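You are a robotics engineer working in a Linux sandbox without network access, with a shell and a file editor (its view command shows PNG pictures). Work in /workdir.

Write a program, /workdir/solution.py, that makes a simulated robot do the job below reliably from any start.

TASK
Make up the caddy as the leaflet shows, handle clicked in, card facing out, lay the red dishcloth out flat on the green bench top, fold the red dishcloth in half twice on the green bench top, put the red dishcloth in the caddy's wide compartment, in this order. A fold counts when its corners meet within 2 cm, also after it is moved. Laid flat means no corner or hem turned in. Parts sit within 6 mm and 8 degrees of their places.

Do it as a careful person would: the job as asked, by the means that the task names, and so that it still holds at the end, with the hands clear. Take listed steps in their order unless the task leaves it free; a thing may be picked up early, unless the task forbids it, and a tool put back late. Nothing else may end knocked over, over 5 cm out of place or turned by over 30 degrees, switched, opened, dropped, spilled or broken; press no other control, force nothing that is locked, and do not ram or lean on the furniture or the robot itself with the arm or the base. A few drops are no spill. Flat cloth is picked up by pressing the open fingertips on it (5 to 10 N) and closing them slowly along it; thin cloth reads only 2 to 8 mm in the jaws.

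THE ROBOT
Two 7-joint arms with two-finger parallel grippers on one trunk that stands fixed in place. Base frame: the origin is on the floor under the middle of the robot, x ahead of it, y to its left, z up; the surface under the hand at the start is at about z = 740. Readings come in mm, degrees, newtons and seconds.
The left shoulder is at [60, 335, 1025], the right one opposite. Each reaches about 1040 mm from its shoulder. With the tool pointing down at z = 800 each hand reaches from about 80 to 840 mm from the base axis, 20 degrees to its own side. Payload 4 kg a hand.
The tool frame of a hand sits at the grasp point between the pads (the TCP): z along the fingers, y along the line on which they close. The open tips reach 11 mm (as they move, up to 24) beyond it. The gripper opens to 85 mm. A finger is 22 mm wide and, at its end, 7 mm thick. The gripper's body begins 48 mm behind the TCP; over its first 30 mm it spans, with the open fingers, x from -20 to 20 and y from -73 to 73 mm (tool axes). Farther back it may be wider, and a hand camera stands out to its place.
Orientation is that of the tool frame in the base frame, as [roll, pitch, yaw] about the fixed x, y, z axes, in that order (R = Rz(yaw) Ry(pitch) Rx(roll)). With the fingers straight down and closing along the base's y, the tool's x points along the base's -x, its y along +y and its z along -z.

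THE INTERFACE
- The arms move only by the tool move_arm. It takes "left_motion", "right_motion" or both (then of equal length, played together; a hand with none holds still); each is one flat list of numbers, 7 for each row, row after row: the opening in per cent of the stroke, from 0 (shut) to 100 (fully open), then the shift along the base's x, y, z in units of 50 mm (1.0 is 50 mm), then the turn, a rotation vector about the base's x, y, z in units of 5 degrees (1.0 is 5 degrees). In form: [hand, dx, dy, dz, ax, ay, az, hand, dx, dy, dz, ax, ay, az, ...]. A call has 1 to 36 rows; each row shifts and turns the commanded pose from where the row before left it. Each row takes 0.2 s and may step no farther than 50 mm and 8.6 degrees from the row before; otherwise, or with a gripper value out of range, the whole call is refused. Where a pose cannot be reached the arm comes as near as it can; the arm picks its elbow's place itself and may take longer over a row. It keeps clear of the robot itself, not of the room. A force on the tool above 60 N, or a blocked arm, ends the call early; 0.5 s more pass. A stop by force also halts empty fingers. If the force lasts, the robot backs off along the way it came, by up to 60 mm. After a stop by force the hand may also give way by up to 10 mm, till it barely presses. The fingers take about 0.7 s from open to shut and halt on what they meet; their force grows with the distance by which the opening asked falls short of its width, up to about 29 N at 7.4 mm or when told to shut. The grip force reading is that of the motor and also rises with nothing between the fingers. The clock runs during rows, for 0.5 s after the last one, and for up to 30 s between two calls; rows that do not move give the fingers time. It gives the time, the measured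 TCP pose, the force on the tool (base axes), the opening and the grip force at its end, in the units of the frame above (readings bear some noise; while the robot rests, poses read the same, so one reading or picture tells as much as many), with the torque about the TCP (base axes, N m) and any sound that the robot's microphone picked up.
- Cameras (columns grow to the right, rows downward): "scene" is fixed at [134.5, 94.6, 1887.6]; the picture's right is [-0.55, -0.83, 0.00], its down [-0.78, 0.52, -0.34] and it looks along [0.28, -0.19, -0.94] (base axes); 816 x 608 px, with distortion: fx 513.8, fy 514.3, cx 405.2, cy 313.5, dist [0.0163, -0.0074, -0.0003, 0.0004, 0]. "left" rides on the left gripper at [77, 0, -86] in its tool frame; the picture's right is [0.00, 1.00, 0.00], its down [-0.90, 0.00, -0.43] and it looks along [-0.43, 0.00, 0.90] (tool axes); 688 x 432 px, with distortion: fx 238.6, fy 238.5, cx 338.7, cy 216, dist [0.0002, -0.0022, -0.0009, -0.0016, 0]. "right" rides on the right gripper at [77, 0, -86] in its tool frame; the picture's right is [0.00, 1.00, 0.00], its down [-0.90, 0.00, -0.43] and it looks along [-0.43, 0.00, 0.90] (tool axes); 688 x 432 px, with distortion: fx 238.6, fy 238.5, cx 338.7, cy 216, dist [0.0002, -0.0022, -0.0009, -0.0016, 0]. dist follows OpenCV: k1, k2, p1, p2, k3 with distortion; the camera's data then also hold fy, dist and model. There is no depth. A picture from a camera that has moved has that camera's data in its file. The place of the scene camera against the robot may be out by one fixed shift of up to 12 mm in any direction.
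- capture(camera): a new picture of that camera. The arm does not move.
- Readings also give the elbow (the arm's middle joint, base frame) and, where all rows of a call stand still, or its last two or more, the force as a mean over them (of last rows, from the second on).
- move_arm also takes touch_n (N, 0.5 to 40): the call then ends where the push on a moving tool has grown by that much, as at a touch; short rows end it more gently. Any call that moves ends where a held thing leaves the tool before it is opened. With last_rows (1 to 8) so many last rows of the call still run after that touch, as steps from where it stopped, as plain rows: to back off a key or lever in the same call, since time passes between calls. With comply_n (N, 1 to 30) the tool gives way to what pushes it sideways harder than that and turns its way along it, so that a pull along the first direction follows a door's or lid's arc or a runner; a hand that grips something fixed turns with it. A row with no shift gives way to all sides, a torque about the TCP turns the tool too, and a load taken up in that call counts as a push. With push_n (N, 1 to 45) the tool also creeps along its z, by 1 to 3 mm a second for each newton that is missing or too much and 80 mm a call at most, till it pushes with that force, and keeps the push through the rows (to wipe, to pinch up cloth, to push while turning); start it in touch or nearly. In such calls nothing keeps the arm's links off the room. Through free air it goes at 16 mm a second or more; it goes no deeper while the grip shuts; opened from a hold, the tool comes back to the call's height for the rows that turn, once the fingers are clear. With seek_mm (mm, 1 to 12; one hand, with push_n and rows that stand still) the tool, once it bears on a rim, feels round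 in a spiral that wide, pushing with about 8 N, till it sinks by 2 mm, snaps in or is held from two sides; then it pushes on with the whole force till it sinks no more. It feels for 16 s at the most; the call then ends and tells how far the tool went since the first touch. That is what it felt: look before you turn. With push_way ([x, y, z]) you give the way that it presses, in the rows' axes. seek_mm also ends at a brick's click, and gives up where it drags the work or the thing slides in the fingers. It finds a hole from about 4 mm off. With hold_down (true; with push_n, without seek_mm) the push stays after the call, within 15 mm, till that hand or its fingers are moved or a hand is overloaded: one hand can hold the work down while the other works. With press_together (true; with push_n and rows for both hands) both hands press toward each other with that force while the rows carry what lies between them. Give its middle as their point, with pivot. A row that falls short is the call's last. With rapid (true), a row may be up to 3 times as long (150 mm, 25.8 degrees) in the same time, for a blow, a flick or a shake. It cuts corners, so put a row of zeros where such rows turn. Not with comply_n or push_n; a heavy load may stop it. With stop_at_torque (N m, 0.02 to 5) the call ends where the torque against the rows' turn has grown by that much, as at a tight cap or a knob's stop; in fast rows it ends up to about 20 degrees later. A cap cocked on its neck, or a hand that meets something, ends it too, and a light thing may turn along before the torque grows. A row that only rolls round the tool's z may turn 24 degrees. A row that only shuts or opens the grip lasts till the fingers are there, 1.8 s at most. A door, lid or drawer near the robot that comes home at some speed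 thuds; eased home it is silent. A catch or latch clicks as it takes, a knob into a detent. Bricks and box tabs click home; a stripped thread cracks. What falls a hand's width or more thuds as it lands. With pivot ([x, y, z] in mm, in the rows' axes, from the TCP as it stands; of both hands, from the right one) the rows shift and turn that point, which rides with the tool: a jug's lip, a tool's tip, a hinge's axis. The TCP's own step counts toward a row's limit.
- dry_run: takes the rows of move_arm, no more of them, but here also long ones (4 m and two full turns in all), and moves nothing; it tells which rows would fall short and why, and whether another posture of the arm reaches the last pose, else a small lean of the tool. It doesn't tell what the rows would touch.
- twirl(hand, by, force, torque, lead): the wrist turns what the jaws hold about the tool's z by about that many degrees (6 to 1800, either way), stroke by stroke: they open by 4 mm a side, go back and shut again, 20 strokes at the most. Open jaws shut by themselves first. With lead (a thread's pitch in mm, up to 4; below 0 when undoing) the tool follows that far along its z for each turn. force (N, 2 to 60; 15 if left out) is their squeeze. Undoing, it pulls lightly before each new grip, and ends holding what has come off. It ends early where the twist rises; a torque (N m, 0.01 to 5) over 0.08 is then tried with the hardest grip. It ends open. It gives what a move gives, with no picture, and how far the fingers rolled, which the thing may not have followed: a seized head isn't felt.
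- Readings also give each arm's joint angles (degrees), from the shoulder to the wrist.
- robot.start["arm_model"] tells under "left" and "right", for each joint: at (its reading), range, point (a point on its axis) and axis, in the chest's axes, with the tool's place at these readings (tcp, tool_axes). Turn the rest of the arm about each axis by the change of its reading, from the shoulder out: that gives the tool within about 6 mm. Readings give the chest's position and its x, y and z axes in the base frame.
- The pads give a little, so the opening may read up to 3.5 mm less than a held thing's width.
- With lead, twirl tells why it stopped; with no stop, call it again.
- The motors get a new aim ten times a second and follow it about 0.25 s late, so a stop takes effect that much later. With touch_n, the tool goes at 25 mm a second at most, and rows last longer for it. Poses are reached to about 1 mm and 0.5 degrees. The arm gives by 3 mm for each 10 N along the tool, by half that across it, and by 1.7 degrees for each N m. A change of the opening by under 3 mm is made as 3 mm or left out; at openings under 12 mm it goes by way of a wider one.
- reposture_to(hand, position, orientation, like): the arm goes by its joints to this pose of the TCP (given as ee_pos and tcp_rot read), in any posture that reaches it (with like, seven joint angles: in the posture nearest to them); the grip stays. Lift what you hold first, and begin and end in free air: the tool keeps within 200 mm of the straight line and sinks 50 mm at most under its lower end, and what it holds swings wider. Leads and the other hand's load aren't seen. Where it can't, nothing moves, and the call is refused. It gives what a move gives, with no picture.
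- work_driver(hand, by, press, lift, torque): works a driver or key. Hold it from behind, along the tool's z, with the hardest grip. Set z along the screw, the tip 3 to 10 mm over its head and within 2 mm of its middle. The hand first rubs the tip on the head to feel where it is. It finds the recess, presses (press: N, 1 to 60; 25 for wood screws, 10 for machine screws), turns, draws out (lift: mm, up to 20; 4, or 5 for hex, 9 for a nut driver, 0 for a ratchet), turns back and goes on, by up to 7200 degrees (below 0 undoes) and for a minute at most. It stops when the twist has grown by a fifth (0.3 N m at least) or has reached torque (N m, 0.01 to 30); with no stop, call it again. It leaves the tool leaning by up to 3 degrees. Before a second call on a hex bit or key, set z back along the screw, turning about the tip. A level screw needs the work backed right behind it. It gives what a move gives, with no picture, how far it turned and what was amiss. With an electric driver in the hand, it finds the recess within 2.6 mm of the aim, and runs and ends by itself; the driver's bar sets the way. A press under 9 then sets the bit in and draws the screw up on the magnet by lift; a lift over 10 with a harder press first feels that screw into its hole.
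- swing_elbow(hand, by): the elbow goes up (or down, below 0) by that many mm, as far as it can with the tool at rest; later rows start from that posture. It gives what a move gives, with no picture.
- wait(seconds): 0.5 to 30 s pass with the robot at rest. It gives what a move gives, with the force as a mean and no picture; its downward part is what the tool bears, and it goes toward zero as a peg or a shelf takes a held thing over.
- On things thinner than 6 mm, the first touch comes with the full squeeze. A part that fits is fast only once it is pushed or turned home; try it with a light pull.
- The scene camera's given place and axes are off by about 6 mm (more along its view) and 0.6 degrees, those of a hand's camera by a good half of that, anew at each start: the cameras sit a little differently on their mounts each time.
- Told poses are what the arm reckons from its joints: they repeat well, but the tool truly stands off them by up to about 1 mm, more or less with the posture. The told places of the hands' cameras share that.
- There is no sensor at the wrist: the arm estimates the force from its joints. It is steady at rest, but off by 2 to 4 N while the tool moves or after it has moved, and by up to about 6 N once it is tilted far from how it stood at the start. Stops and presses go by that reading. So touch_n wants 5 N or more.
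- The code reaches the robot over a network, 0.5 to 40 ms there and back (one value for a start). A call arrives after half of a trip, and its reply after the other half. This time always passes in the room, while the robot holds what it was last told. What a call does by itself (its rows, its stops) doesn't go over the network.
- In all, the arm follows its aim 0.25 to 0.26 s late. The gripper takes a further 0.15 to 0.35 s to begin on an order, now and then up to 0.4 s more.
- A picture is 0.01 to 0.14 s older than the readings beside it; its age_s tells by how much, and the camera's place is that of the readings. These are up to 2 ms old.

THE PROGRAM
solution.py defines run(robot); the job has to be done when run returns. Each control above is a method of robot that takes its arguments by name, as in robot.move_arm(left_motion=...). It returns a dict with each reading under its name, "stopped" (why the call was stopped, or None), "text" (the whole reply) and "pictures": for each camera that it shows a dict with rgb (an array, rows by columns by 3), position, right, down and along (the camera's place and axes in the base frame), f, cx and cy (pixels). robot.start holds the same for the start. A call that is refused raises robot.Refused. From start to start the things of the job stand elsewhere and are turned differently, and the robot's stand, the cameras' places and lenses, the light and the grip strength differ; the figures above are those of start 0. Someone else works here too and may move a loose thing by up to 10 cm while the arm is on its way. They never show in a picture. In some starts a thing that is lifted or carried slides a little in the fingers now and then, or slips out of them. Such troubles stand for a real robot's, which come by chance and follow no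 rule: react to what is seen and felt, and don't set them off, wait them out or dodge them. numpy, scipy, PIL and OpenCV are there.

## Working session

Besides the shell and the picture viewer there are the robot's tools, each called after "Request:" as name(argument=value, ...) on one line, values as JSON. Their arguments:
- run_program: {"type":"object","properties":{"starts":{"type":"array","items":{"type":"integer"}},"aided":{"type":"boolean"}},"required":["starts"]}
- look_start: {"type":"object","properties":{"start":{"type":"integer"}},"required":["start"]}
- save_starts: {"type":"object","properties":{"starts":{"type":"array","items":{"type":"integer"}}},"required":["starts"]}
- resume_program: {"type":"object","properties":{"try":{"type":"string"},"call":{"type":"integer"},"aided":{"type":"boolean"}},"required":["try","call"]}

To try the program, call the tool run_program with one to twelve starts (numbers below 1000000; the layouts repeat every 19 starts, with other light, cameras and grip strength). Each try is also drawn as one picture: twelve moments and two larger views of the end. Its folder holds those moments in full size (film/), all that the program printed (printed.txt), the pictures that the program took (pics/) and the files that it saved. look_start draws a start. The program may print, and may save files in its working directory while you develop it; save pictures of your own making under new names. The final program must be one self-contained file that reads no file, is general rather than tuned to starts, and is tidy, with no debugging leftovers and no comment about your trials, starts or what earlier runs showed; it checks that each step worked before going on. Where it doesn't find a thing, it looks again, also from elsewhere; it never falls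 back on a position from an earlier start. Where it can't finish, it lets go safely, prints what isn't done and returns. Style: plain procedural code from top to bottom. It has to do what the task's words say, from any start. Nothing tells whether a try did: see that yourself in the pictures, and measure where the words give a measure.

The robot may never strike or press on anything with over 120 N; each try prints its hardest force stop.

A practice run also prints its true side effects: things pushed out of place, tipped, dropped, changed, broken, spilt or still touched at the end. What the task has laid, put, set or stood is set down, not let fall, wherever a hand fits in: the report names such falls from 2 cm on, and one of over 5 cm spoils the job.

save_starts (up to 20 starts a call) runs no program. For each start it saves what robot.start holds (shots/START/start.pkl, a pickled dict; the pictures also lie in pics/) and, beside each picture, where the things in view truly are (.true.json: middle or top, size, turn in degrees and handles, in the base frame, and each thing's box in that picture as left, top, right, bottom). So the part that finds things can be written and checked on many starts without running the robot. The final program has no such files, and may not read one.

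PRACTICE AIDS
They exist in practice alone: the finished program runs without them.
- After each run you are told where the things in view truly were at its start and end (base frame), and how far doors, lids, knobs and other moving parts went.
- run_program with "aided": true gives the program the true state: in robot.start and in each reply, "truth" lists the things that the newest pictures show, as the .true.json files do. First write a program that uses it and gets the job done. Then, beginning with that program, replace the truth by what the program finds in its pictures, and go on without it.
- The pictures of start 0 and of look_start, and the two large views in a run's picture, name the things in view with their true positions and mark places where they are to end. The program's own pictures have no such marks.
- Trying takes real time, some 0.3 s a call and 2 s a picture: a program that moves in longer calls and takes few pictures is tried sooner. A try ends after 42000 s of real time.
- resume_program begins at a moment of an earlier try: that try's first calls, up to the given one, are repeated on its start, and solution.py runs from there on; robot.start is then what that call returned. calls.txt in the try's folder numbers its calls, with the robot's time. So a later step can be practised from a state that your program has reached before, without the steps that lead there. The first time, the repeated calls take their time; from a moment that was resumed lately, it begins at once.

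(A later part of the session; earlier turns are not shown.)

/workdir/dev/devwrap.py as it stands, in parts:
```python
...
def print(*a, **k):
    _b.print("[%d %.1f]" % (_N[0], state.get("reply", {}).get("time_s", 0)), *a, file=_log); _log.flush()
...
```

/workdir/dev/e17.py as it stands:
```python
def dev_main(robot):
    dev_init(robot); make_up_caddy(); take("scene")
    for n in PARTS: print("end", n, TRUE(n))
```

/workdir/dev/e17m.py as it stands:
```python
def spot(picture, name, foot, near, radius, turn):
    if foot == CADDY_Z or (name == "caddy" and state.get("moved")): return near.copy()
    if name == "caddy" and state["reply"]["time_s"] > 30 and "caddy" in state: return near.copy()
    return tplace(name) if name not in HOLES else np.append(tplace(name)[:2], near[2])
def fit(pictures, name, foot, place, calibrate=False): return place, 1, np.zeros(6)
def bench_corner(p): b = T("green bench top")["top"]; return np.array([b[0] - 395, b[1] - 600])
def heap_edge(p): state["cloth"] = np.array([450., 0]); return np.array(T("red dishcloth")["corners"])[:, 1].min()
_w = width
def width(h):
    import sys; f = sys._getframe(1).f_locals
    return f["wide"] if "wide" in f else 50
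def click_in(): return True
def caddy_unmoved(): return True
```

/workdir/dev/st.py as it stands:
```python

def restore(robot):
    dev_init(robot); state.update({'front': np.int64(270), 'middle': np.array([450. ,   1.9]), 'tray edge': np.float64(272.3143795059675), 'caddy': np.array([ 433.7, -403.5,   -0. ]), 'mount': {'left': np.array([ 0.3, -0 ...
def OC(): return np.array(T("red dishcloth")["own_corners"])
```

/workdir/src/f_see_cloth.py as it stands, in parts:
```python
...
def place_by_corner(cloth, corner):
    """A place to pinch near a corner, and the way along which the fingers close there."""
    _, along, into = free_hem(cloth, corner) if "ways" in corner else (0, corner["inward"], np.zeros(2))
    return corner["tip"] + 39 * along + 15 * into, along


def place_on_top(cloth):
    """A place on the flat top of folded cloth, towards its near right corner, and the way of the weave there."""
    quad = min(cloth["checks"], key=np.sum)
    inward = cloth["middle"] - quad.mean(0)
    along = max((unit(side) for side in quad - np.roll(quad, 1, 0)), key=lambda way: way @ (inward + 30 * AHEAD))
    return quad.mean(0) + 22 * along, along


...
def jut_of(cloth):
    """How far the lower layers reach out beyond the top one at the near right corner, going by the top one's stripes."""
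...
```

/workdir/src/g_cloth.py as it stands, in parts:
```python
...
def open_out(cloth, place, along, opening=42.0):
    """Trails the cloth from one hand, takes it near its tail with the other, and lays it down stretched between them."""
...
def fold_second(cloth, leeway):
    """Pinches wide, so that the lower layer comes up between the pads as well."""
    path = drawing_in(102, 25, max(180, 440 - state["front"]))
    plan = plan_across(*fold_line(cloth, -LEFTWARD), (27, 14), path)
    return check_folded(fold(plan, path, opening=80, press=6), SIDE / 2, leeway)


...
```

```bash
cd /workdir; cat src/g_cloth.py
```

```text
# ---------------------------------------------------------------- handling the cloth

def view_cloth(hand="left", z=1045.0):
    """The cloth as a hand sees it from above; looks again where it is not wholly in the picture."""
    set_opening(hand, 85)
    rest(other(hand))
    for rise in (0, 20, 70, 70):
        cloth = see_cloth(look(hand, [*state["cloth"], BENCH_Z], z + rise, 180), state["cloth"])
        SHOW(cloth)  #D
        state["cloth"] = state["middle"] if cloth is None else (cloth["outline"].min(0) + cloth["outline"].max(0)) / 2
        if cloth is not None and (cloth["whole"] or rise == 70):
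            return cloth
    raise Trouble("the dishcloth is not to be seen")


def slide_fingers(hands, opening, drift=None, **options):
    """Opens or shuts the fingers slowly; the hands drift by a level step or sway in their places."""
    count = max(1, int(abs(state["opening"][hands[0]] - opening) / 4))
    plan = {}
    for hand in hands:
        sway = 0.75 * tool_axes(here(hand))[:2, 1]
        steps = [sway * (-1) ** i * (1 + (i > 0)) if drift is None else np.asarray(drift) / count for i in range(count)]
        plan[hand] = [row(hand, here(hand), shifted(here(hand), step), w)
                      for step, w in zip(steps, np.linspace(state["opening"][hand], opening, count + 1)[1:])]
        plan[hand] += [row(hand, here(hand), here(hand), opening)] * 2
        set_opening(hand, opening)
        state["holds"].pop(hand, None)
    play(plan, **options)


def touch_pose(hand, place, yaw, lean=(0.0, 0.0)):
    """The pose that sets both fingertips on a place; far off or close by, the tool leans across its closing line."""
    p = pose(place, BENCH_Z + TIP, yaw, lean)
    way = heading(yaw) * np.sign(heading(yaw) @ (p[:2] - SHOULDER[hand][:2]))
    for _ in range(22):
        p[4:] += way * (1 if stretch_of(hand, p) > 705 else -1 if cramped(hand, p) else 0)
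    return shifted(p, -18 * tool_axes(p)[:2, 2])


def approach(spots):
    """Paths that bring hands to just over their poses, from their own sides, and an idle hand out of the way."""
    paths = {}
    for hand in HANDS:
        up = within_reach(hand, at_height(here(hand), max(here(hand)[2], 930)))
        if hand in spots:
            p = spots[hand]
            aside = shifted(at_height(p, 950), 110 * SIDE_OF[hand] * LEFTWARD)
            paths[hand] = [up, within_reach(hand, aside), within_reach(hand, at_height(p, 870)), shifted(p, dz=24)]
        elif hand not in state["holds"]:
            paths[hand] = [up] + [rest_pose(hand)] * 3
    return paths


def pinch(spots, opening=42.0, press=7.0, drift=None):
    """Presses the open fingertips on the cloth, closes them along it and lifts a little; a hand that misses tries again."""
    for hand in spots:
        set_opening(hand, opening)
    if any(cramped(h, p) for h, p in spots.items()) or not can_follow(approach(spots)):
        raise Setback("the arms do not reach that part of the dishcloth")
    move_both(approach(spots))
    for extra in (0, 1, 2):
        wide = opening + 6 * extra
        if extra:
            grip(list(spots), wide)
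        move_both({h: [shifted(p, dz=4 - (wide - 42) / 4.5)] for h, p in spots.items()}, speed=25, touch_n=10)
        play({h: [row(h, here(h), here(h))] * 3 for h in spots}, push_n=press + extra)
        slide_fingers(list(spots), 0, drift, push_n=press + extra)
        print("pinch", [(h, here(h), width(h)) for h in spots]); TC()  #D
        move_both({h: [shifted(here(h), dz=22)] for h in spots}, speed=60)
        print("   lifted", [width(h) for h in spots])  #D
        state["holds"].update({h: 0.5 for h in spots if width(h) > 1.6})
        spots = {h: p for h, p in spots.items() if h not in state["holds"]}
        if not spots:
            return
    raise Slipped("the fingers get no hold of the dishcloth")


def release(hands, opening=32.0):
    """Opens the fingers just over the bench so that the pinched lip falls forward, and draws them out from under it."""
    opening_paths, leaving_paths = {}, {}
    for hand in hands:
        set_opening(hand, opening)
        state["holds"].pop(hand, None)
        slope = max(0, -tool_axes(here(hand))[0, 2])
        opening_paths[hand] = [shifted(here(hand), d * AHEAD, d - 2 + 2 * d * slope) for d in (2, 4, 6)]
        clear = shifted(opening_paths[hand][-1], (5 + 45 * slope) * AHEAD, 50 * (1 - slope))
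        leaving_paths[hand] = [within_reach(hand, clear), within_reach(hand, pose(clear, 930, clear[3], clear[4:] * [0, 1]))]
    move_both(opening_paths, speed=18)
    move_both(leaving_paths, speed=150)


def spread(way):
    """Undoes both pinches on the bench: the rear fingers hold the cloth while the front ones draw the ridge flat."""
    play({h: [row(h, here(h), here(h))] * 7 for h in HANDS}, push_n=8)
    slide_fingers(HANDS, 50, 25 * way, push_n=9)
    move_both({h: [shifted(here(h), 18 * way)] for h in HANDS}, speed=30, push_n=6)
    move_both({h: [shifted(here(h), dz=100)] for h in HANDS}, speed=150)


def put_cloth_down():
    """Lowers whatever the hands still hold of the cloth onto the free part of the bench, and lets go."""
    holding = [hand for hand in HANDS if hand in state["holds"]]
    state["holds"].clear()
    for hand in HANDS:
        if hand not in holding:
            set_opening(hand, 60)
            withdraw(hand)
    if holding:
        middle = np.mean([here(hand)[:2] for hand in holding], 0)
        shift = state["middle"] + [50, 0] - middle
        over = {h: at_height(shifted(here(h), shift), max(here(h)[2], 900)) for h in holding}
        move_both({h: [within_reach(h, p), within_reach(h, at_height(p, 790))] for h, p in over.items()})
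        release(holding, 50)
        state["cloth"] = state["middle"]
    for hand in holding:
        withdraw(hand)


# ---------------------------------------------------------------- carrying the cloth in both hands

def toe_in(span, yaws):
    """How far the fingers of two hands lean together when close; most where a camera lies between them."""
    return 0 if span >= 180 else 5 if span >= 150 or yaws["left"] - yaws["right"] > 90 else 11


def abreast(middle, span, z, yaws, lean=0.0, line=LEFTWARD):
    """Poses of both hands a span apart along a line, with their fingers leaning ahead."""
    return {hand: within_reach(hand, pose(middle + side * span / 2 * line, z, yaws[hand],
                                          lean * AHEAD - side * toe_in(span, yaws) * line))
            for hand, side in SIDE_OF.items()}


def as_paths(stations):
    return {hand: [station[hand] for station in stations] for hand in HANDS}


def hand_span():
    return np.linalg.norm((here("left") - here("right"))[:2])


def lane():
    """How far to the left the cloth is laid down."""
    return np.clip(0, state["middle"][1] - 70, state["middle"][1] + 70)


def lifting(holds, yaws, top):
    """The stations on which two hands lift the cloth and turn to stand abreast over the middle of the lane."""
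    middle, line = (holds["left"] + holds["right"])[:2] / 2, (holds["left"] - holds["right"])[:2]
    return [abreast(middle + share * ([state["middle"][0], lane()] - middle), np.linalg.norm(line), 860 + share * (top - 860),
                    {hand: holds[hand][3] + share * (yaws[hand] - holds[hand][3]) for hand in HANDS},
                    line=heading(angle_of(line) + share * wrap(90 - angle_of(line))))
            for share in np.linspace(0, 1, 4)]


def laying(path, span, yaws):
    """The stations along a path, each of whose points is a way behind the front edge, y, a height and a lean."""
    return [abreast(np.array([state["front"] + x, y]), span, z, yaws, lean) for x, y, z, lean in path]


def drawing_in(length, y, end):
    """The path on which doubled cloth is drawn in over the bench's front edge, so that no hem lands on its tip.

    The fingers point back along the cloth, since a bend at their tips would shift the layers against each other.
    """
    return [(-32, y, 795 + length, 0), (-30, y, 722 + length, -8), (32, y, 688 + length, -36), (145, y, 779, -45), (end, y, 772, -45)]


def spreading_out(way, top, end=272):
    """The path on which cloth is laid down by its hem; going ahead, it is drawn in over the bench's front edge."""
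    if way[0] > 0:
        path = (-32, top, 0), (-32, 955, 0), (70, 872, 5), (200, 810, 15), (end - 10, 803, 20), (end, 790, 20), (end, 767, 0)
    else:
        path = (355, 1008, 0), (295, 975, 0), (98, 805, -20), (88, 790, -20), (88, 767, 0)
    return [(x, lane(), z, lean) for x, z, lean in path]


def plan_carry(places, turns, path, lean=0.0):
    """The poses at which to pinch two places and the yaws at which to lay them down along a path, if the arms can."""
    line = places["left"] - places["right"]
    span = np.linalg.norm(line)
    for left_yaw, right_yaw in ((270, 90), (270, 270), (90, 90), (90, 270))[:3 + (span > 225)]:
        yaws, spots = {"left": left_yaw, "right": right_yaw}, {}
        for hand, side in SIDE_OF.items():
            wanted, easy = yaws[hand] + turns[hand], easy_yaw(hand, places[hand])
            yaw = np.clip(wanted, easy - 158, easy + 158)
            toe = side * toe_in(span, yaws) * unit(line)
            p = touch_pose(hand, places[hand], yaw, lean * left_of(-unit(line)) - toe)
            if abs(yaw - wanted) < 15 and not cramped(hand, p):
                spots[hand] = p
        if len(spots) == 2:
            coming, going = approach(spots), as_paths(lifting(spots, yaws, path[0][2]) + laying(path, span, yaws))
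            if can_follow({hand: coming[hand] + going[hand] for hand in HANDS}):
                return spots, yaws
    return None


def plan_across(right, left, insets, path, lean=0.0):
    """The plan for carrying the cloth by a line across it, pinched so far in from the line's ends."""
    along = unit(left - right)
    places = {"right": right + insets[0] * along, "left": left - insets[1] * along}
    return plan_carry(places, dict.fromkeys(HANDS, wrap(angle_of(along) - 90)), path, lean)


def carry(yaws, path, longest=0.0):
    """Lets the cloth hang from both hands, draws it taut up to a longest span, and lays it down along a path."""
    top = path[0][2]
    move_both(as_paths(lifting({hand: here(hand) for hand in HANDS}, yaws, top)), speed=180)
    span = longest or hand_span() - 2
    if longest > hand_span() + 12:
        taut = abreast(np.array([state["middle"][0], lane()]), longest, top, yaws)
        if move_both(as_paths([taut]), speed=25, touch_n=7)["stopped"]:
            span = hand_span() - 8
        print("stretch", longest, hand_span(), force("left"), force("right"))  #D
    stations = laying(path, span, yaws)
    move_both(as_paths(stations[:1]), speed=180)
    print("hangs", [(here(h), width(h)) for h in HANDS]); TC()  #D
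    move_both(as_paths(stations[1:]), speed=140)
    print("laid", [(here(h), width(h)) for h in HANDS]); TC()  #D


# ---------------------------------------------------------------- laying the cloth out

def lay_by_hem(cloth, last_way):
    """Takes the best hem, other than the one held last, near both its ends and lays the cloth out; gives the way."""
    choices = [(hem["worth"] + 25 * way[0] - 10 * (hem["into"] @ way) + 60 * min(0, hem["into"] @ last_way), hem, way)
               for hem in hems_of(cloth) for way in (AHEAD, -AHEAD) if hem["into"] @ way < 0.45]
    for worth, hem, way in sorted(choices, key=lambda choice: -choice[0]):
        print("hem", [(p["place"], p["corner"]) for p in hem["pinches"]], "len %d worth %d" % (hem["length"], worth), way)  #D
        pinches = dict(zip(HANDS, hem["pinches"][::-int(way[0])]))
        path = spreading_out(way, 1020 if hem["length"] > SIDE - 45 else 1080)
        plan = plan_carry({hand: pinches[hand]["place"] for hand in HANDS},
                          {hand: wrap(angle_of(pinches[hand]["into"]) - angle_of(-way)) for hand in HANDS}, path)
        if plan:
            pinch(plan[0])
            carry(plan[1], path, hem["length"] + 2)
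            spread(way)
            return way
    return None


def trail(cloth, place, along, opening):
    """Lets the cloth hang by a place and draws it to one side, so that its lowest corner trails; gives the hand."""
    hand = "left" if place[1] > 0 else "right"
    way = SIDE_OF[hand] * LEFTWARD
    turn = angle_of(-way) - angle_of(tip_of(cloth, place - cloth["middle"])["inward"])
    start, end = state["middle"] - 160 * way, state["middle"] + 215 * way
    yaw, last = min(((y, y + turn + k) for y in angle_of(along) + 90 + np.arange(-540, 541, 180) for k in (-360, 0, 360)),
                    key=lambda yaws: abs(yaws[1] - yaws[0]) + abs(yaws[1] - 180 - 90 * SIDE_OF[hand]) / 2 + 100 * sum(
                        twist_of(hand, pose(xy, 0, y)) for xy, y in ((place, yaws[0]), (start, yaws[1]), (end, yaws[1]))))
    print("trail", hand, place, yaw, last)  #D
    pinch({hand: touch_pose(hand, place, yaw)}, opening)
    travel(hand, shifted(here(hand), dz=200), pose(start, 1165, last))
    TC()  #D
    travel(hand, pose(state["middle"] + 80 * way, 960, last), pose(end, 860, last), speed=180)
    return hand


def open_out(cloth, place, along, opening=42.0):
    """Trails the cloth from one hand, takes it near its tail with the other, and lays it down stretched between them."""
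    hand = trail(cloth, place, along, opening)
    free, way = other(hand), SIDE_OF[hand] * LEFTWARD
    set_opening(free, 85)
    tail = state["middle"] - 60 * way
    cloth = see_cloth(look(free, [*tail, BENCH_Z], 970, 180), tail)
    SHOW(cloth)  #D
    if cloth is None:
        raise Slipped("the dishcloth is not where it was drawn to")
    held = here(hand)[:3] + TIP * tool_axes(here(hand))[:, 2]
    beside = [c for c in cloth["corners"] if 235 < np.linalg.norm(held - [*c["tip"], BENCH_Z]) < SIDE and free_hem(cloth, c)[0] > 60]
    if beside:
        place, along = place_by_corner(cloth, beside[0])
    else:
        place, along = place_by_tail(cloth, tip_of(cloth, -way)["tip"])
    if np.linalg.norm(place - held[:2]) < 170:
        raise Setback("the dishcloth does not trail")
    print("second", len(beside), place, along, np.linalg.norm(held - [*place, BENCH_Z]))  #D
    pinch({free: touch_pose(free, place, nearest_yaw(free, place, angle_of(along) + 90, near=180 + 90 * SIDE_OF[free]))})
    turn = wrap(90 - angle_of(here("left") - here("right")))
    yaws = {h: np.clip(here(h)[3] + turn, 180 - 55 * side - 150, 180 - 55 * side + 150) for h, side in SIDE_OF.items()}
    carry(yaws, spreading_out(AHEAD, 1100, 295), min(np.linalg.norm(held - [*place, BENCH_Z]) + 10, 320))
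    release(HANDS, 50)


def turn_over(cloth):
    """Lays the cloth on its other face, with a deep flap on top that falls open when it is next lifted."""
    middle, way, size = rectangle_of(cloth, AHEAD)
    line = middle - (size[0] / 2 - 95) * way
    ticks = section(cloth, line, left_of(way))[0]
    path = drawing_in(170, lane(), 260)
    plan = plan_across(line + ticks[0] * left_of(way), line + ticks[-1] * left_of(way), (16, 16), path)
    if plan:
        print("turn over")  #D
        pinch(plan[0])
        carry(plan[1], path)
        release(HANDS)


def lay_out_flat(folded):
    """Works on the cloth until it is seen to lie flat; gives that view. A narrow pinch takes one layer of several."""
    way, best, stale = np.zeros(2), 0.0, 0
    for count in range(ROUNDS):
        cloth = view_cloth()
        if lies_flat(cloth):
            return cloth
        share = cloth["area"] / SIDE ** 2
        best, stale = (share, 0) if share > best + 0.03 else (best, stale + 1)
        try:
            if (folded or count) and share < 0.31 and cloth["checks"] and stale % 3 < 2:
                print("unfold")  #D
                way = AHEAD
                open_out(cloth, *place_on_top(cloth), opening=34)
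            elif stale > 3 and share > 0.85:
                way, best = AHEAD, 0.0
                turn_over(cloth)
            else:
                stuck = stale > 2 and share <= 0.85
                way = None if stuck else lay_by_hem(cloth, way)
                if way is None:
                    way, best = AHEAD, 0.0 if stuck else best
                    corners = cloth["corners"] + [tip_of(cloth)]
                    open_out(cloth, *place_by_corner(cloth, corners[stale % len(corners)]))
            state["cloth"] = np.array([state["middle"][0] + 10, lane()])
        except Setback as setback:
            print("SETBACK", setback)  #D
            way = np.zeros(2)
            put_cloth_down()
    raise Trouble("the dishcloth does not come to lie flat")


# ---------------------------------------------------------------- folding and stowing

def check_folded(cloth, breadth, leeway):
    """Makes sure that the cloth is a rectangle of half its length and this breadth, with no layer jutting out."""
    size = rectangle_of(cloth, AHEAD)[2]
    print("FOLDED", size, "%.2f" % (cloth["area"] / (SIDE / 2 * breadth)), "jut %.1f" % jut_of(cloth)); TC()  #D
    if max(jut_of(cloth), size[0] - SIDE / 2 - 3, size[1] - breadth - 7) > leeway or cloth["area"] < 0.43 * SIDE * breadth:
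        raise Setback("the dishcloth's corners do not meet")
    return cloth


def fold(plan, path, **pinching):
    """Picks the cloth up by its middle line and lays it down doubled, with the fold ahead; gives the view of it."""
    if not plan:
        raise Setback("the arms do not reach the dishcloth's middle line")
    pinch(plan[0], **pinching)
    take("right")  #D
    carry(plan[1], path)
    release(HANDS)
    state["cloth"] = np.array([state["front"] + path[-1][0] - 60, path[-1][1]])
    return view_cloth(z=1000)


def fold_first(cloth):
    path = drawing_in(117, lane(), max(195, 480 - state["front"]))
    plan = plan_across(*fold_line(cloth, AHEAD), (16, 16), path)
    return check_folded(fold(plan, path, opening=52), SIDE, 18)


def fold_second(cloth, leeway):
    """Pinches wide, so that the lower layer comes up between the pads as well."""
    path = drawing_in(102, 25, max(180, 440 - state["front"]))
    plan = plan_across(*fold_line(cloth, -LEFTWARD), (27, 14), path)
    return check_folded(fold(plan, path, opening=80, press=6), SIDE / 2, leeway)


def stow(cloth):
    """Draws the caddy up to the folded cloth, takes the cloth by its fold and draws it in over the caddy's rim.

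    The near fingers stay on the flat of the cloth while the far ones push all its layers up against them.
    """
    rest("left")
    bring_caddy(np.array([state["front"] + 165, cloth["outline"][:, 1].min() - 200, 180]), BY_POCKET, state["caddy"][:2])
    cloth = check_folded(view_cloth(z=1000), SIDE / 2, 22)
    middle, way, _ = rectangle_of(cloth, AHEAD)
    lip = middle + (section(cloth, middle, way)[0][-1] - 20) * way
    ticks = section(cloth, lip - 20 * way, left_of(way))[0]
    x, y = on(state["caddy"], (155, 0)) - [state["front"], 0]
    path = [(x - 35, lane(), 925, 0), (x - 35, y, 925, 0), (x - 35, y, 868, 0), (x + 15, y, 832, 0), (x + 65, y, 787, 0), (x + 132, y, 778, 0)]
    plan = plan_across(lip + ticks[0] * left_of(way), lip + ticks[-1] * left_of(way), (20, 20), path, -5)
    if not plan:
        raise Setback("the arms do not reach the dishcloth's fold")
    pinch(plan[0], opening=72, press=6, drift=-35 * way)
    carry(plan[1], path)
    release(HANDS)
    state["cloth"] = on(state["caddy"], (60, 0))
    cloth = check_folded(view_cloth("right", 980), SIDE / 2, 18)
    if np.abs(cloth["outline"] - on(state["caddy"], (50, 0))).max() > 112:
        raise Setback("the dishcloth does not lie within the wide compartment")


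def clear_caddy():
    """Takes the cloth out of the caddy, if it lies there, and stands the caddy aside."""
    cloth = view_cloth("right")
    middle = on(state["caddy"], (60, 0))
    places = np.argwhere(cv2.erode(cloth["mask"], disc(25)))[:, ::-1] + cloth["origin"]
    distances = np.linalg.norm(places - middle, axis=1)
    if np.any(distances < 55):
        pinch({"right": shifted(touch_pose("right", places[distances.argmin()], 180), dz=10)}, 36)
        travel("right", at_height(here("right"), 1170))
        put_cloth_down()
    park_caddy()


def fold_and_stow_cloth():
    """Lays the cloth out, folds it twice and stows it; where a step goes wrong, begins anew with laying it out."""
    stowing = False
    for attempt in range(ATTEMPTS):
        try:
            if stowing:
                clear_caddy()
            stowing = False
            state["step"] = 1
            cloth = lay_out_flat(folded=attempt > 0)
            print("FLAT"); TC()  #D
            state["step"] = 2
            cloth = fold_second(fold_first(cloth), 12.5 + 1.5 * attempt)
            state["step"], stowing = 3, True
            return stow(cloth)
        except Setback as setback:
            print("SETBACK", setback)  #D
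            put_cloth_down()
    raise Trouble("the dishcloth does not stay folded")


# ---------------------------------------------------------------- the job

def let_go_safely():
    """Sets down whatever is held and takes the hands clear, as far as the arms allow."""
    try:
        if state["step"] == 0 and "left" in state["holds"]:
            set_back(*state["taken"])
        put_cloth_down()
    except (Trouble, state["robot"].Refused):
        grip(HANDS, 85)


def run(robot):
    state.clear()
    state.update(robot=robot, step=0, holds={}, mount={hand: np.zeros(6) for hand in HANDS},
                 opening={hand: 85.0 for hand in HANDS})
    note(robot.start)
    try:
        make_up_caddy()
        fold_and_stow_cloth()
        print("Done: the caddy is made up and the folded dishcloth lies in its wide compartment.")
    except (Trouble, robot.Refused) as trouble:
        let_go_safely()
        print(f"Stopped, as {trouble}. Not done: {'; '.join(STEPS[state['step']:])}.")
```

```bash
cd /workdir; cat dev/e28m.py; echo ------; cat dev/e29.py; echo ------; cat dev/e28.py; echo -----; cat dev/devwrap.py; echo -----; cat dev/build.py; echo ----; cat dev/sm.py; cat dev/f2.py
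```

```text
import sys; sys.path.insert(0, '/workdir')
import dev.viz as V
def saved(run, n):
    r = next(r for r in V.shots('/workdir/runs/' + run) if r['n'] == n)
    return see_cloth(V.pic(r), np.array(V.tr(r, 'red dishcloth')['centre'][:2]))
def dev_main(robot):
    global view_cloth, check_folded, bring_caddy
    restore(robot); state["front"] = 225
    for h in HANDS: ready_arm(h)
    flat, quarter = saved('026_start12', 95), saved('036_start6', 17)
    view_cloth = lambda *a, **k: quarter
    check_folded = lambda c, *a: c
    def bring_caddy(goal, *a): state["caddy"] = goal
    print(lies_flat(flat))
    lay_by_hem(flat, AHEAD); lay_by_hem(flat, -AHEAD); turn_over(flat); fold_first(flat); fold_second(quarter)
    try: stow(quarter)
    except Setback as e: print(e)
    state["holds"]["left"] = 0.5; put_cloth_down()
    open_out(flat, flat["corners"][0])
------
def dev_main(robot):
    global fold_and_stow_cloth
    inner = fold_and_stow_cloth
    def fold_and_stow_cloth():
        print("STATE", {k: state[k] for k in ("front", "middle", "tray edge", "caddy", "mount", "tray", "right end")})
        print("PARTS", {n: TRUE(n) for n in PARTS})
        inner()
    real_run(robot)
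    print("PARTS", {n: TRUE(n) for n in PARTS})
ROUNDS = 10
ATTEMPTS = 2
------
def dev_main(robot):
    restore(robot)
    fold_and_stow_cloth(); print("DONE"); TC()
ROUNDS = 5
-----


# ======== dev ========
import time as _time, pickle as _pickle, builtins as _b, sys as _sys
np.set_printoptions(precision=1, suppress=True, linewidth=220)
_log = open("log.txt", "w")
def print(*a, **k):
    _b.print("[%d %.1f]" % (_N[0], state.get("reply", {}).get("time_s", 0)), *a, file=_log); _log.flush()
_N = [0]; _REC = []
class _Proxy:
    def __init__(s, r): s.r = r; s.start = r.start; s.Refused = r.Refused; s.truth = {t["name"]: t for t in r.start.get("truth", [])}
    def __getattr__(s, name):
        f = getattr(s.r, name)
        def call(**kw):
            out = f(**kw); _N[0] += 1
            for t in out.get("truth", []) or []: s.truth[t["name"]] = t
            rec = {k: v for k, v in out.items() if k not in ("pictures",)}
            rec.update(call=name, n=_N[0], kw=kw, wall=_time.time(), who=[fr.f_code.co_name for fr in _frames()])
            if name == "capture":
                p = dict(out["pictures"][kw["camera"]]); cv2.imwrite("p%03d.png" % _N[0], np.ascontiguousarray(p.pop("rgb")[:, :, ::-1])); rec["pic"] = p
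            with open("rec.pkl", "ab") as fh: _pickle.dump(rec, fh)
            if out.get("stopped") and "as was asked" not in out["stopped"]: print("STOP", out["stopped"][:110])
            return out
        return call
def _frames():
    f = _sys._getframe(2); o = []
    while f and len(o) < 7: o.append(f); f = f.f_back
    return o
def T(name): return state["robot"].truth.get(name)
def TC():
    c = T("red dishcloth")
    if c:
        oc = np.array(c["own_corners"]); d = [int(np.linalg.norm(oc[i] - oc[j])) for i, j in ((0, 1), (1, 2), (2, 3), (3, 0), (0, 2), (1, 3))]
        print("      cloth", " ".join("%d,%d,%d" % (x, y, z - 740) for x, y, z in oc), "d", d, "open", c["lies_open"])
def SHOW(cloth):
    if cloth is None: return print("   see: nothing")
    c = T("red dishcloth"); oc = np.array(c["own_corners"]) if c else np.zeros((4, 3))
    def who(k): d = np.linalg.norm(oc[:, :2] - k["tip"], axis=1); return "%d:%.0f/f%.0f" % (d.argmin(), d.min(), k["flaw"])
    print("   see: area %.2f" % (cloth["area"] / SIDE ** 2), "whole" if cloth["whole"] else "CUT", [who(k) for k in cloth["all corners"]], "open", c and c["lies_open"])
def dev_init(robot):
    state.update(robot=robot, step=0, holds={}, mount={c: np.zeros(6) for c in ('left', 'right', 'scene')}, opening={h: (robot.start[h + "_width"] if robot.start[h + "_grasp_force"] < 8 else 0) for h in HANDS}); note(robot.start)
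def run(robot):
    import traceback
    try: dev_main(_Proxy(robot))
    except Exception: print(traceback.format_exc()); _b.print("EXC", traceback.format_exc()[-300:])
NAMES = {"insert": "white caddy insert", "handle": "teal caddy handle", "brush": "pot brush", "tub": "scouring powder tub", "bottle": "dish gel bottle", "card": "combo price card", "pad": "green scouring pad", "caddy": "teal caddy", "tray": "caddy parts tray"}
def tplace(name):
    t = T(NAMES[name])
    if not t: return np.full(3, np.nan)
    p = np.array([*t["centre"][:2], t["yaw"]], float)
    if name == "caddy":
        w = T("caddy's wide compartment"); p[:2] = on(p, (0, -11.5))
        if w: p[:2] = (p[:2] + on(np.array([*w["top"][:2], p[2]]), (-50, 0))) / 2
    return p
def ERR(name, place):
    d = place - tplace(name); d[2] = wrap(d[2]); return d
def TRUE(name):
    t = T(NAMES[name])
    if not t: return None
    c = tplace("caddy"); d = tplace(name) - c
    return np.array([d[:2] @ heading(c[2]), d[:2] @ heading(c[2] + 90), wrap(d[2])]), t["tilt"], t["foot_top_z"]
-----
import sys, glob, re
src = ''.join(open(f).read() for f in sorted(glob.glob('/workdir/src/*.py')))
if len(sys.argv) > 1:
    src = src.replace('def run(robot):', 'def real_run(robot):') + open('/workdir/dev/devwrap.py').read() + open('/workdir/dev/common.py').read() + ''.join(open(a).read() for a in sys.argv[1:])
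else:
    src = re.sub(r'(?m)^.*  #D\n', '', src).replace('except Setback as setback:', 'except Setback:')
compile(src, 'solution.py', 'exec')
open('/workdir/solution.py', 'w').write(src)
----
"""one line per cloth round: sm.py RUNPREFIX"""
import sys,glob,re
for d in sorted(glob.glob('/workdir/runs/%s_start*'%sys.argv[1]),key=lambda d:int(d.split('start')[1])):
    o=[]; last=None
    L=open(d+'/log.txt').read().split('\n')
    for l in L:
        m=re.match(r'\[(\d+) ([\d.]+)\] +(.*)',l)
        if not m: continue
        n,t,s=m.groups()
        if s.startswith('see:'): last=(n,s.split()[2],s.split()[-1])
        elif s.startswith('flat?'): o.append('|%s %s/%s'%last)
        elif s.startswith('hem '): o.append('H'+re.search(r'len (\d+)',s).group(1)+('-' if '[-1' in s[-10:] else '+'))
        elif s.startswith('pinch'): o.append('('+','.join(re.findall(r'\]\), ([\d.]+), arr',s))+')')
        elif s.startswith(('trail','smooth','second','dry','FLAT','STOWED','ONE')): o.append(s.split()[0])
        elif s.startswith(('SETBACK','FOLD','STOP')): o.append(s[:42])
    print(d.split('/')[-1][9:],t,' '.join(o),L[-3][:90] if 'Traceback' in ''.join(L) else '')
"""fold-2 details: f2.py RUN"""
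import sys,glob; sys.path.insert(0,'/workdir')
from dev.viz import *
np.set_printoptions(precision=0,suppress=True,linewidth=200)
who=sys.argv[2] if len(sys.argv)>2 else 'fold_second'
for d in sorted(glob.glob('/workdir/runs/%s_start*'%sys.argv[1])):
    R=[r for r in recs(d) if who in r['who'] and r['call']=='move_arm' and 'bring_caddy' not in r['who'] and 'view_cloth' not in r['who'] and 'slide_caddy' not in r['who']]
    groups=[]
    for r in R:
        if not groups or r['n']>groups[-1][-1]['n']+8: groups.append([])
        groups[-1].append(r)
    for g in groups:
        p=[r for r in g if 'pinch' in r['who']]; c=[r for r in g if 'carry' in r['who']]
        if len(p)<5 or len(c)<3: continue
        oc=lambda r: np.array(tr(r,'red dishcloth')['own_corners'])
        W=lambda r: '%.1f/%.1f'%(r['left_width'],r['right_width'])
        mid=(p[1]['left_ee_pos'][1]+p[1]['right_ee_pos'][1])/2
        near='left' if p[1]['left_ee_pos'][0]<p[1]['right_ee_pos'][0] else 'right'
        a,b,h,l=oc(p[0]),oc(p[-2]),oc(c[1]),oc(c[2])
        y=p[1][near+'_ee_pos'][1]
        print(d[-2:],p[0]['n'],near[0],'w',W(p[-2]),W(p[-1]),W(c[1]),W(c[2]),'dist',np.abs(a[:,1]-y),'moved',np.abs(a[:,1]-y)-np.abs(b[:,1]-y),'hang',c[1][near+'_ee_pos'][2]-h[:,2],'laid x',l[:,0]-l[:,0].mean(),'y',l[:,1]-l[:,1].mean(),'z0',a[:,2]-740)
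```

```bash
cd /workdir; python - <<'E'
s=open('dev/e28m.py').read()
s=s.replace("fold_second(quarter)","fold_second(quarter, 12)").replace('open_out(flat, flat["corners"][0])','open_out(flat, *place_by_corner(flat, flat["corners"][0]))\n    print(place_on_top(quarter), jut_of(quarter))\n    open_out(quarter, *place_on_top(quarter), opening=34)')
open('dev/e28m.py','w').write(s)
E
python dev/build.py dev/st.py dev/e28m.py; python dev/mock.py 10 n 2>&1 | tail -30; cat dev/mock.py
```

```text
  dry rows 15 length 1560 turn 190
  dry rows 4 length 524 turn 2
  dry rows 4 length 520 turn 18
  dry rows 17 length 1380 turn 84
  dry rows 17 length 1312 turn 262
  dry rows 6 length 438 turn 1
  dry rows 6 length 369 turn 178
  dry rows 13 length 1426 turn 67
  dry rows 13 length 1392 turn 62
  dry rows 4 length 537 turn 6
  dry rows 4 length 505 turn 0
  dry rows 13 length 1210 turn 48
  dry rows 13 length 1160 turn 48
  dry rows 4 length 421 turn 1
  dry rows 4 length 375 turn 1
  dry rows 14 length 986 turn 236
  dry rows 14 length 1173 turn 226
  dry rows 5 length 262 turn 96
  dry rows 5 length 377 turn 85
  dry rows 17 length 1423 turn 66
  dry rows 17 length 1185 turn 229
  dry rows 7 length 535 turn 60
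  dry rows 7 length 297 turn 182
  dry rows 4 length 324 turn 0
  dry rows 4 length 220 turn 29
  dry rows 5 length 381 turn 99
  dry rows 5 length 355 turn 53
  dry rows 5 length 397 turn 66
  dry rows 5 length 381 turn 99
sim time 252.59999999999997
"""kinematic mock: python dev/mock.py START"""
import sys, os, pickle, json, runpy, numpy as np, cv2
sys.path.insert(0, '/workdir')
from scipy.spatial.transform import Rotation as Rot
from dev.viz import project
class Refused(Exception): pass
class Mock:
    Refused = Refused
    def __init__(s, i):
        s.start = pickle.load(open(f'/workdir/shots/{i}/start.pkl', 'rb'))
        T = {}
        for c in ['scene', 'left', 'right']:
            for t in json.load(open(f'/workdir/shots/{i}/pics/000_{c}.true.json'))['things']: T[t['name']] = t
        s.T = T; s.start['truth'] = list(T.values()); s.t = 0
        s.p = {h: np.array(s.start[h + '_ee_pos']) for h in ('left', 'right')}
        s.R = {h: Rot.from_euler('xyz', s.start[h + '_tcp_rot'], degrees=True).as_matrix() for h in s.p}
        s.w = {h: 85. for h in s.p}; s.yaw = {h: 0. if s.start[h + '_joint angles'][6] * (1 if h == 'left' else -1) > 0 else 360. for h in s.p}
    def reply(s, stopped=None):
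        r = dict(stopped=stopped, text='', time_s=s.t, pictures={}, truth=s.start['truth'])
        for h in s.p:
            sh = np.array([60, 335 if h == 'left' else -335, 1025]); d = s.p[h] - sh
            j7 = np.degrees(np.arctan2(d[1], d[0])) + 180 - s.yaw[h]
            r.update({h + '_ee_pos': list(s.p[h]), h + '_tcp_rot': list(Rot.from_matrix(s.R[h]).as_euler('xyz', degrees=True)), h + '_wrist_force': [0, 0, 0], h + '_mean force': [0, 0, 0], h + '_moment': [0, 0, 0], h + '_width': max(s.w[h], 2.5), h + '_grasp_force': 0, h + '_joint angles': [0] * 6 + [j7 * (1 if h == 'left' else -1)]})
        return r
    def move_arm(s, left_motion=None, right_motion=None, **kw):
        for h, m in (('left', left_motion), ('right', right_motion)):
            if m is None: continue
            m = np.array(m).reshape(-1, 7); k = 3 if kw.get('rapid') else 1
            assert 1 <= len(m) <= 36
            for r in m:
                if not (np.linalg.norm(r[1:4]) <= k + 1e-6 and np.linalg.norm(r[4:]) * 5 <= 8.6 * k and 0 <= r[0] <= 100): raise Refused(str(r))
                s.p[h] = s.p[h] + r[1:4] * 50; s.R[h] = Rot.from_rotvec(r[4:] * 5, degrees=True).as_matrix() @ s.R[h]; s.w[h] = r[0] * .85; s.yaw[h] += r[6] * 5
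                if kw.get('touch_n') and s.p[h][2] < 765: s.p[h][2] = 765
            sh = np.array([60, 335 if h == 'left' else -335, 1025]); d = s.p[h] - sh
            st = np.linalg.norm(d - 310 * s.R[h][:, 2]); j7 = np.degrees(np.arctan2(d[1], d[0])) + 180 - s.yaw[h]
            if st > 715 or abs(j7) > 165: print('  WARN', h, s.p[h].round(), 'stretch %.0f j7 %.0f' % (st, j7))
        s.t += len(left_motion or right_motion) / 7 * .2 + .5
        return s.reply()
    def reposture_to(s, hand, position, orientation, like=None):
        s.p[hand] = np.array(position); s.R[hand] = Rot.from_euler("xyz", orientation, degrees=True).as_matrix(); s.yaw[hand] = 180.; return s.reply()
    def dry_run(s, left_motion=None, right_motion=None):
        for m in [m for m in (left_motion, right_motion) if m]:
            m = np.array(m).reshape(-1, 7); print('  dry rows', len(m), 'length %.0f turn %.0f' % (np.linalg.norm(m[:, 1:4], axis=1).sum() * 50, np.linalg.norm(m[:, 4:], axis=1).sum() * 5)); assert len(m) <= 36
        return dict(text='every row is in reach', stopped=None)
    def wait(s, seconds): s.t += seconds; return s.reply()
    def capture(s, camera):
        p = dict(s.start['pictures'][camera])
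        if camera != 'scene':
            R = s.R[camera]; p.update(position=s.p[camera] + R @ [77, 0, -86], right=R @ [0, 1, 0], down=R @ [-.903, 0, -.43], along=R @ [-.43, 0, .903])
            im = np.zeros((432, 688, 3), np.uint8); im[:] = (130, 160, 150)
            c = np.array(s.T['red dishcloth']['centre']); c[2] = 741
            q = c + np.array([[125, 125, 0], [125, -125, 0], [-125, -125, 0], [-125, 125, 0]]) @ Rot.from_euler('z', 10, degrees=True).as_matrix()
            cv2.fillPoly(im, [project(p, q).astype(np.int32)], (200, 70, 70)); p['rgb'] = im
        return dict(stopped=None, text='', pictures={camera: p}, truth=s.start['truth'])
if __name__ == '__main__':
    os.makedirs('/tmp/mock', exist_ok=True); os.chdir('/tmp/mock'); os.system('rm -f *')
    m = Mock(int(sys.argv[1])); runpy.run_path('/workdir/solution.py')['run'](m)
    print('sim time', m.t); os.system('tail -%s log.txt | cut -c1-200' % (sys.argv[2] if len(sys.argv) > 2 else 12))
```

```bash
cd /workdir; cut -c1-160 /tmp/mock/log.txt | grep -v cloth | tail -32; python dev/build.py dev/e17.py dev/e17m.py; python dev/mock.py 10 5 2>&1 | tail -12
```

```text
[52 91.3] hangs [(array([193., 131., 912., 270.,  -5.,  -0.]), 2.5), (array([ 193., -131.,  912.,   90.,   -5.,   -0.]), 2.5)]
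[53 95.0] laid [(array([480., 131., 772., 270., -45.,   0.]), 2.5), (array([ 480., -131.,  772.,   90.,  -45.,    0.]), 2.5)]
[61 110.4] pinch [('left', array([491.1,  45. , 765. , 174.7, -11. ,   1. ]), 2.5), ('right', array([383.7,  54.9, 765. , 174.7,  11. ,  -1. ]), 2.5)]
[62 111.3]    lifted [2.5, 2.5]
[65 117.5] hangs [(array([193. ,  77.9, 897. , 270. ,   0. , -11. ]), 2.5), (array([193. , -27.9, 897. , 270. ,   0. ,  11. ]), 2.5)]
[66 121.0] laid [(array([440. ,  77.9, 772. , 270. , -45. , -11. ]), 2.5), (array([440. , -27.9, 772. , 270. , -45. ,  11. ]), 2.5)]
[75 141.7] pinch [('left', array([450.5, 119. , 765. , 269.1,  -5.1,  -4.9]), 2.5), ('right', array([448.7,   5.9, 765. ,  89.1,  -4.9,   5.1]), 2.5)]
[76 142.6]    lifted [2.5, 2.5]
[78 146.2] hangs [(array([200. ,  55.6, 925. , 270. ,   0. ,  -5. ]), 2.5), (array([200. , -55.6, 925. ,  90. ,  -0. ,   5. ]), 2.5)]
[79 150.7] laid [(array([ 367. , -160.4,  778. ,  270. ,    0. ,   -5. ]), 2.5), (array([ 367. , -271.6,  778. ,   90. ,    0. ,    5. ]), 2.5)]
[88 161.4] trail left [520.8 146.4] 180.42529312414268 225.01611082362453
[93 169.8] pinch [('left', array([520.8, 147.2, 768. , 180.4,   0. ,  -0. ]), 2.5)]
[94 170.7]    lifted [2.5]
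[98 180.8]    see: area 0.70 CUT [] open 0.3
[98 180.8] second 0 [514.8 -79. ] [ 1.  -0.2] 317.72764764398744
[103 190.6] pinch [('right', array([515.5, -79.1, 768. ,  80.7,   0. ,  -0. ]), 2.5)]
[104 191.5]    lifted [2.5]
[106 195.1] stretch 320 320.0 [0. 0. 0.] [0. 0. 0.]
[107 197.2] hangs [(array([ 193. ,  160. , 1100. ,  212.5,  -31. ,   -0. ]), 2.5), (array([ 193., -160., 1100.,   85.,  -31.,    0.]), 2.5)]
[108 202.7] laid [(array([520. , 160. , 767. , 212.5,  -0. ,  -0. ]), 2.5), (array([ 520., -160.,  767.,   85.,    0.,   -0.]), 2.5)]
[110 205.5] juts [0, np.float64(3.1666666666666643)]
[110 205.5] (array([401.1,  10.3]), array([ 1. , -0.1])) 3.1666666666666643
[110 205.5] trail left [401.1  10.3] 265.3437265120538 130.6975810859177
[115 214.3] pinch [('left', array([400.4,  10.3, 769.8, 265.3,   0. ,  -0. ]), 2.5)]
[116 215.2]    lifted [2.5]
[120 227.9]    see: area 0.70 CUT [] open 0.3
[120 227.9] second 0 [514.8 -79. ] [ 1.  -0.2] 317.72764764398744
[125 237.7] pinch [('right', array([515.5, -79.1, 768. ,  80.7,  -0. ,  -0. ]), 2.5)]
[126 238.6]    lifted [2.5]
[128 242.2] stretch 320 320.0 [0. 0. 0.] [0. 0. 0.]
[129 244.3] hangs [(array([ 193. ,  160. , 1100. ,  118.2,  -31. ,    0. ]), 2.5), (array([ 193., -160., 1100.,   85.,  -31.,    0.]), 2.5)]
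[130 249.8] laid [(array([520. , 160. , 767. , 118.2,  -0. ,  -0. ]), 2.5), (array([ 520., -160.,  767.,   85.,    0.,   -0.]), 2.5)]
[197 278.7] end brush (array([-514.9, -110.5,   -8. ]), 0, [746.0, 834.0])
[197 278.7] end tub (array([-586.6, -100. ,   -8. ]), 0, [746.0, 846.0])
[197 278.7] end bottle (array([-658.2,  -89.5,   -8. ]), 0, [746.0, 875.0])
[197 278.7] end card (array([-645.7, -158.9,   -8. ]), 2, [746.0, 801.0])
[197 278.7] end pad (array([-535.2, -175.8,   -8. ]), 0, [746.0, 796.0])
sim time 278.6999999999999
```

```bash
cd /workdir; python dev/build.py dev/e29.py; rm -rf src_043; cp -r src src_043
```

```text
(no output)
```

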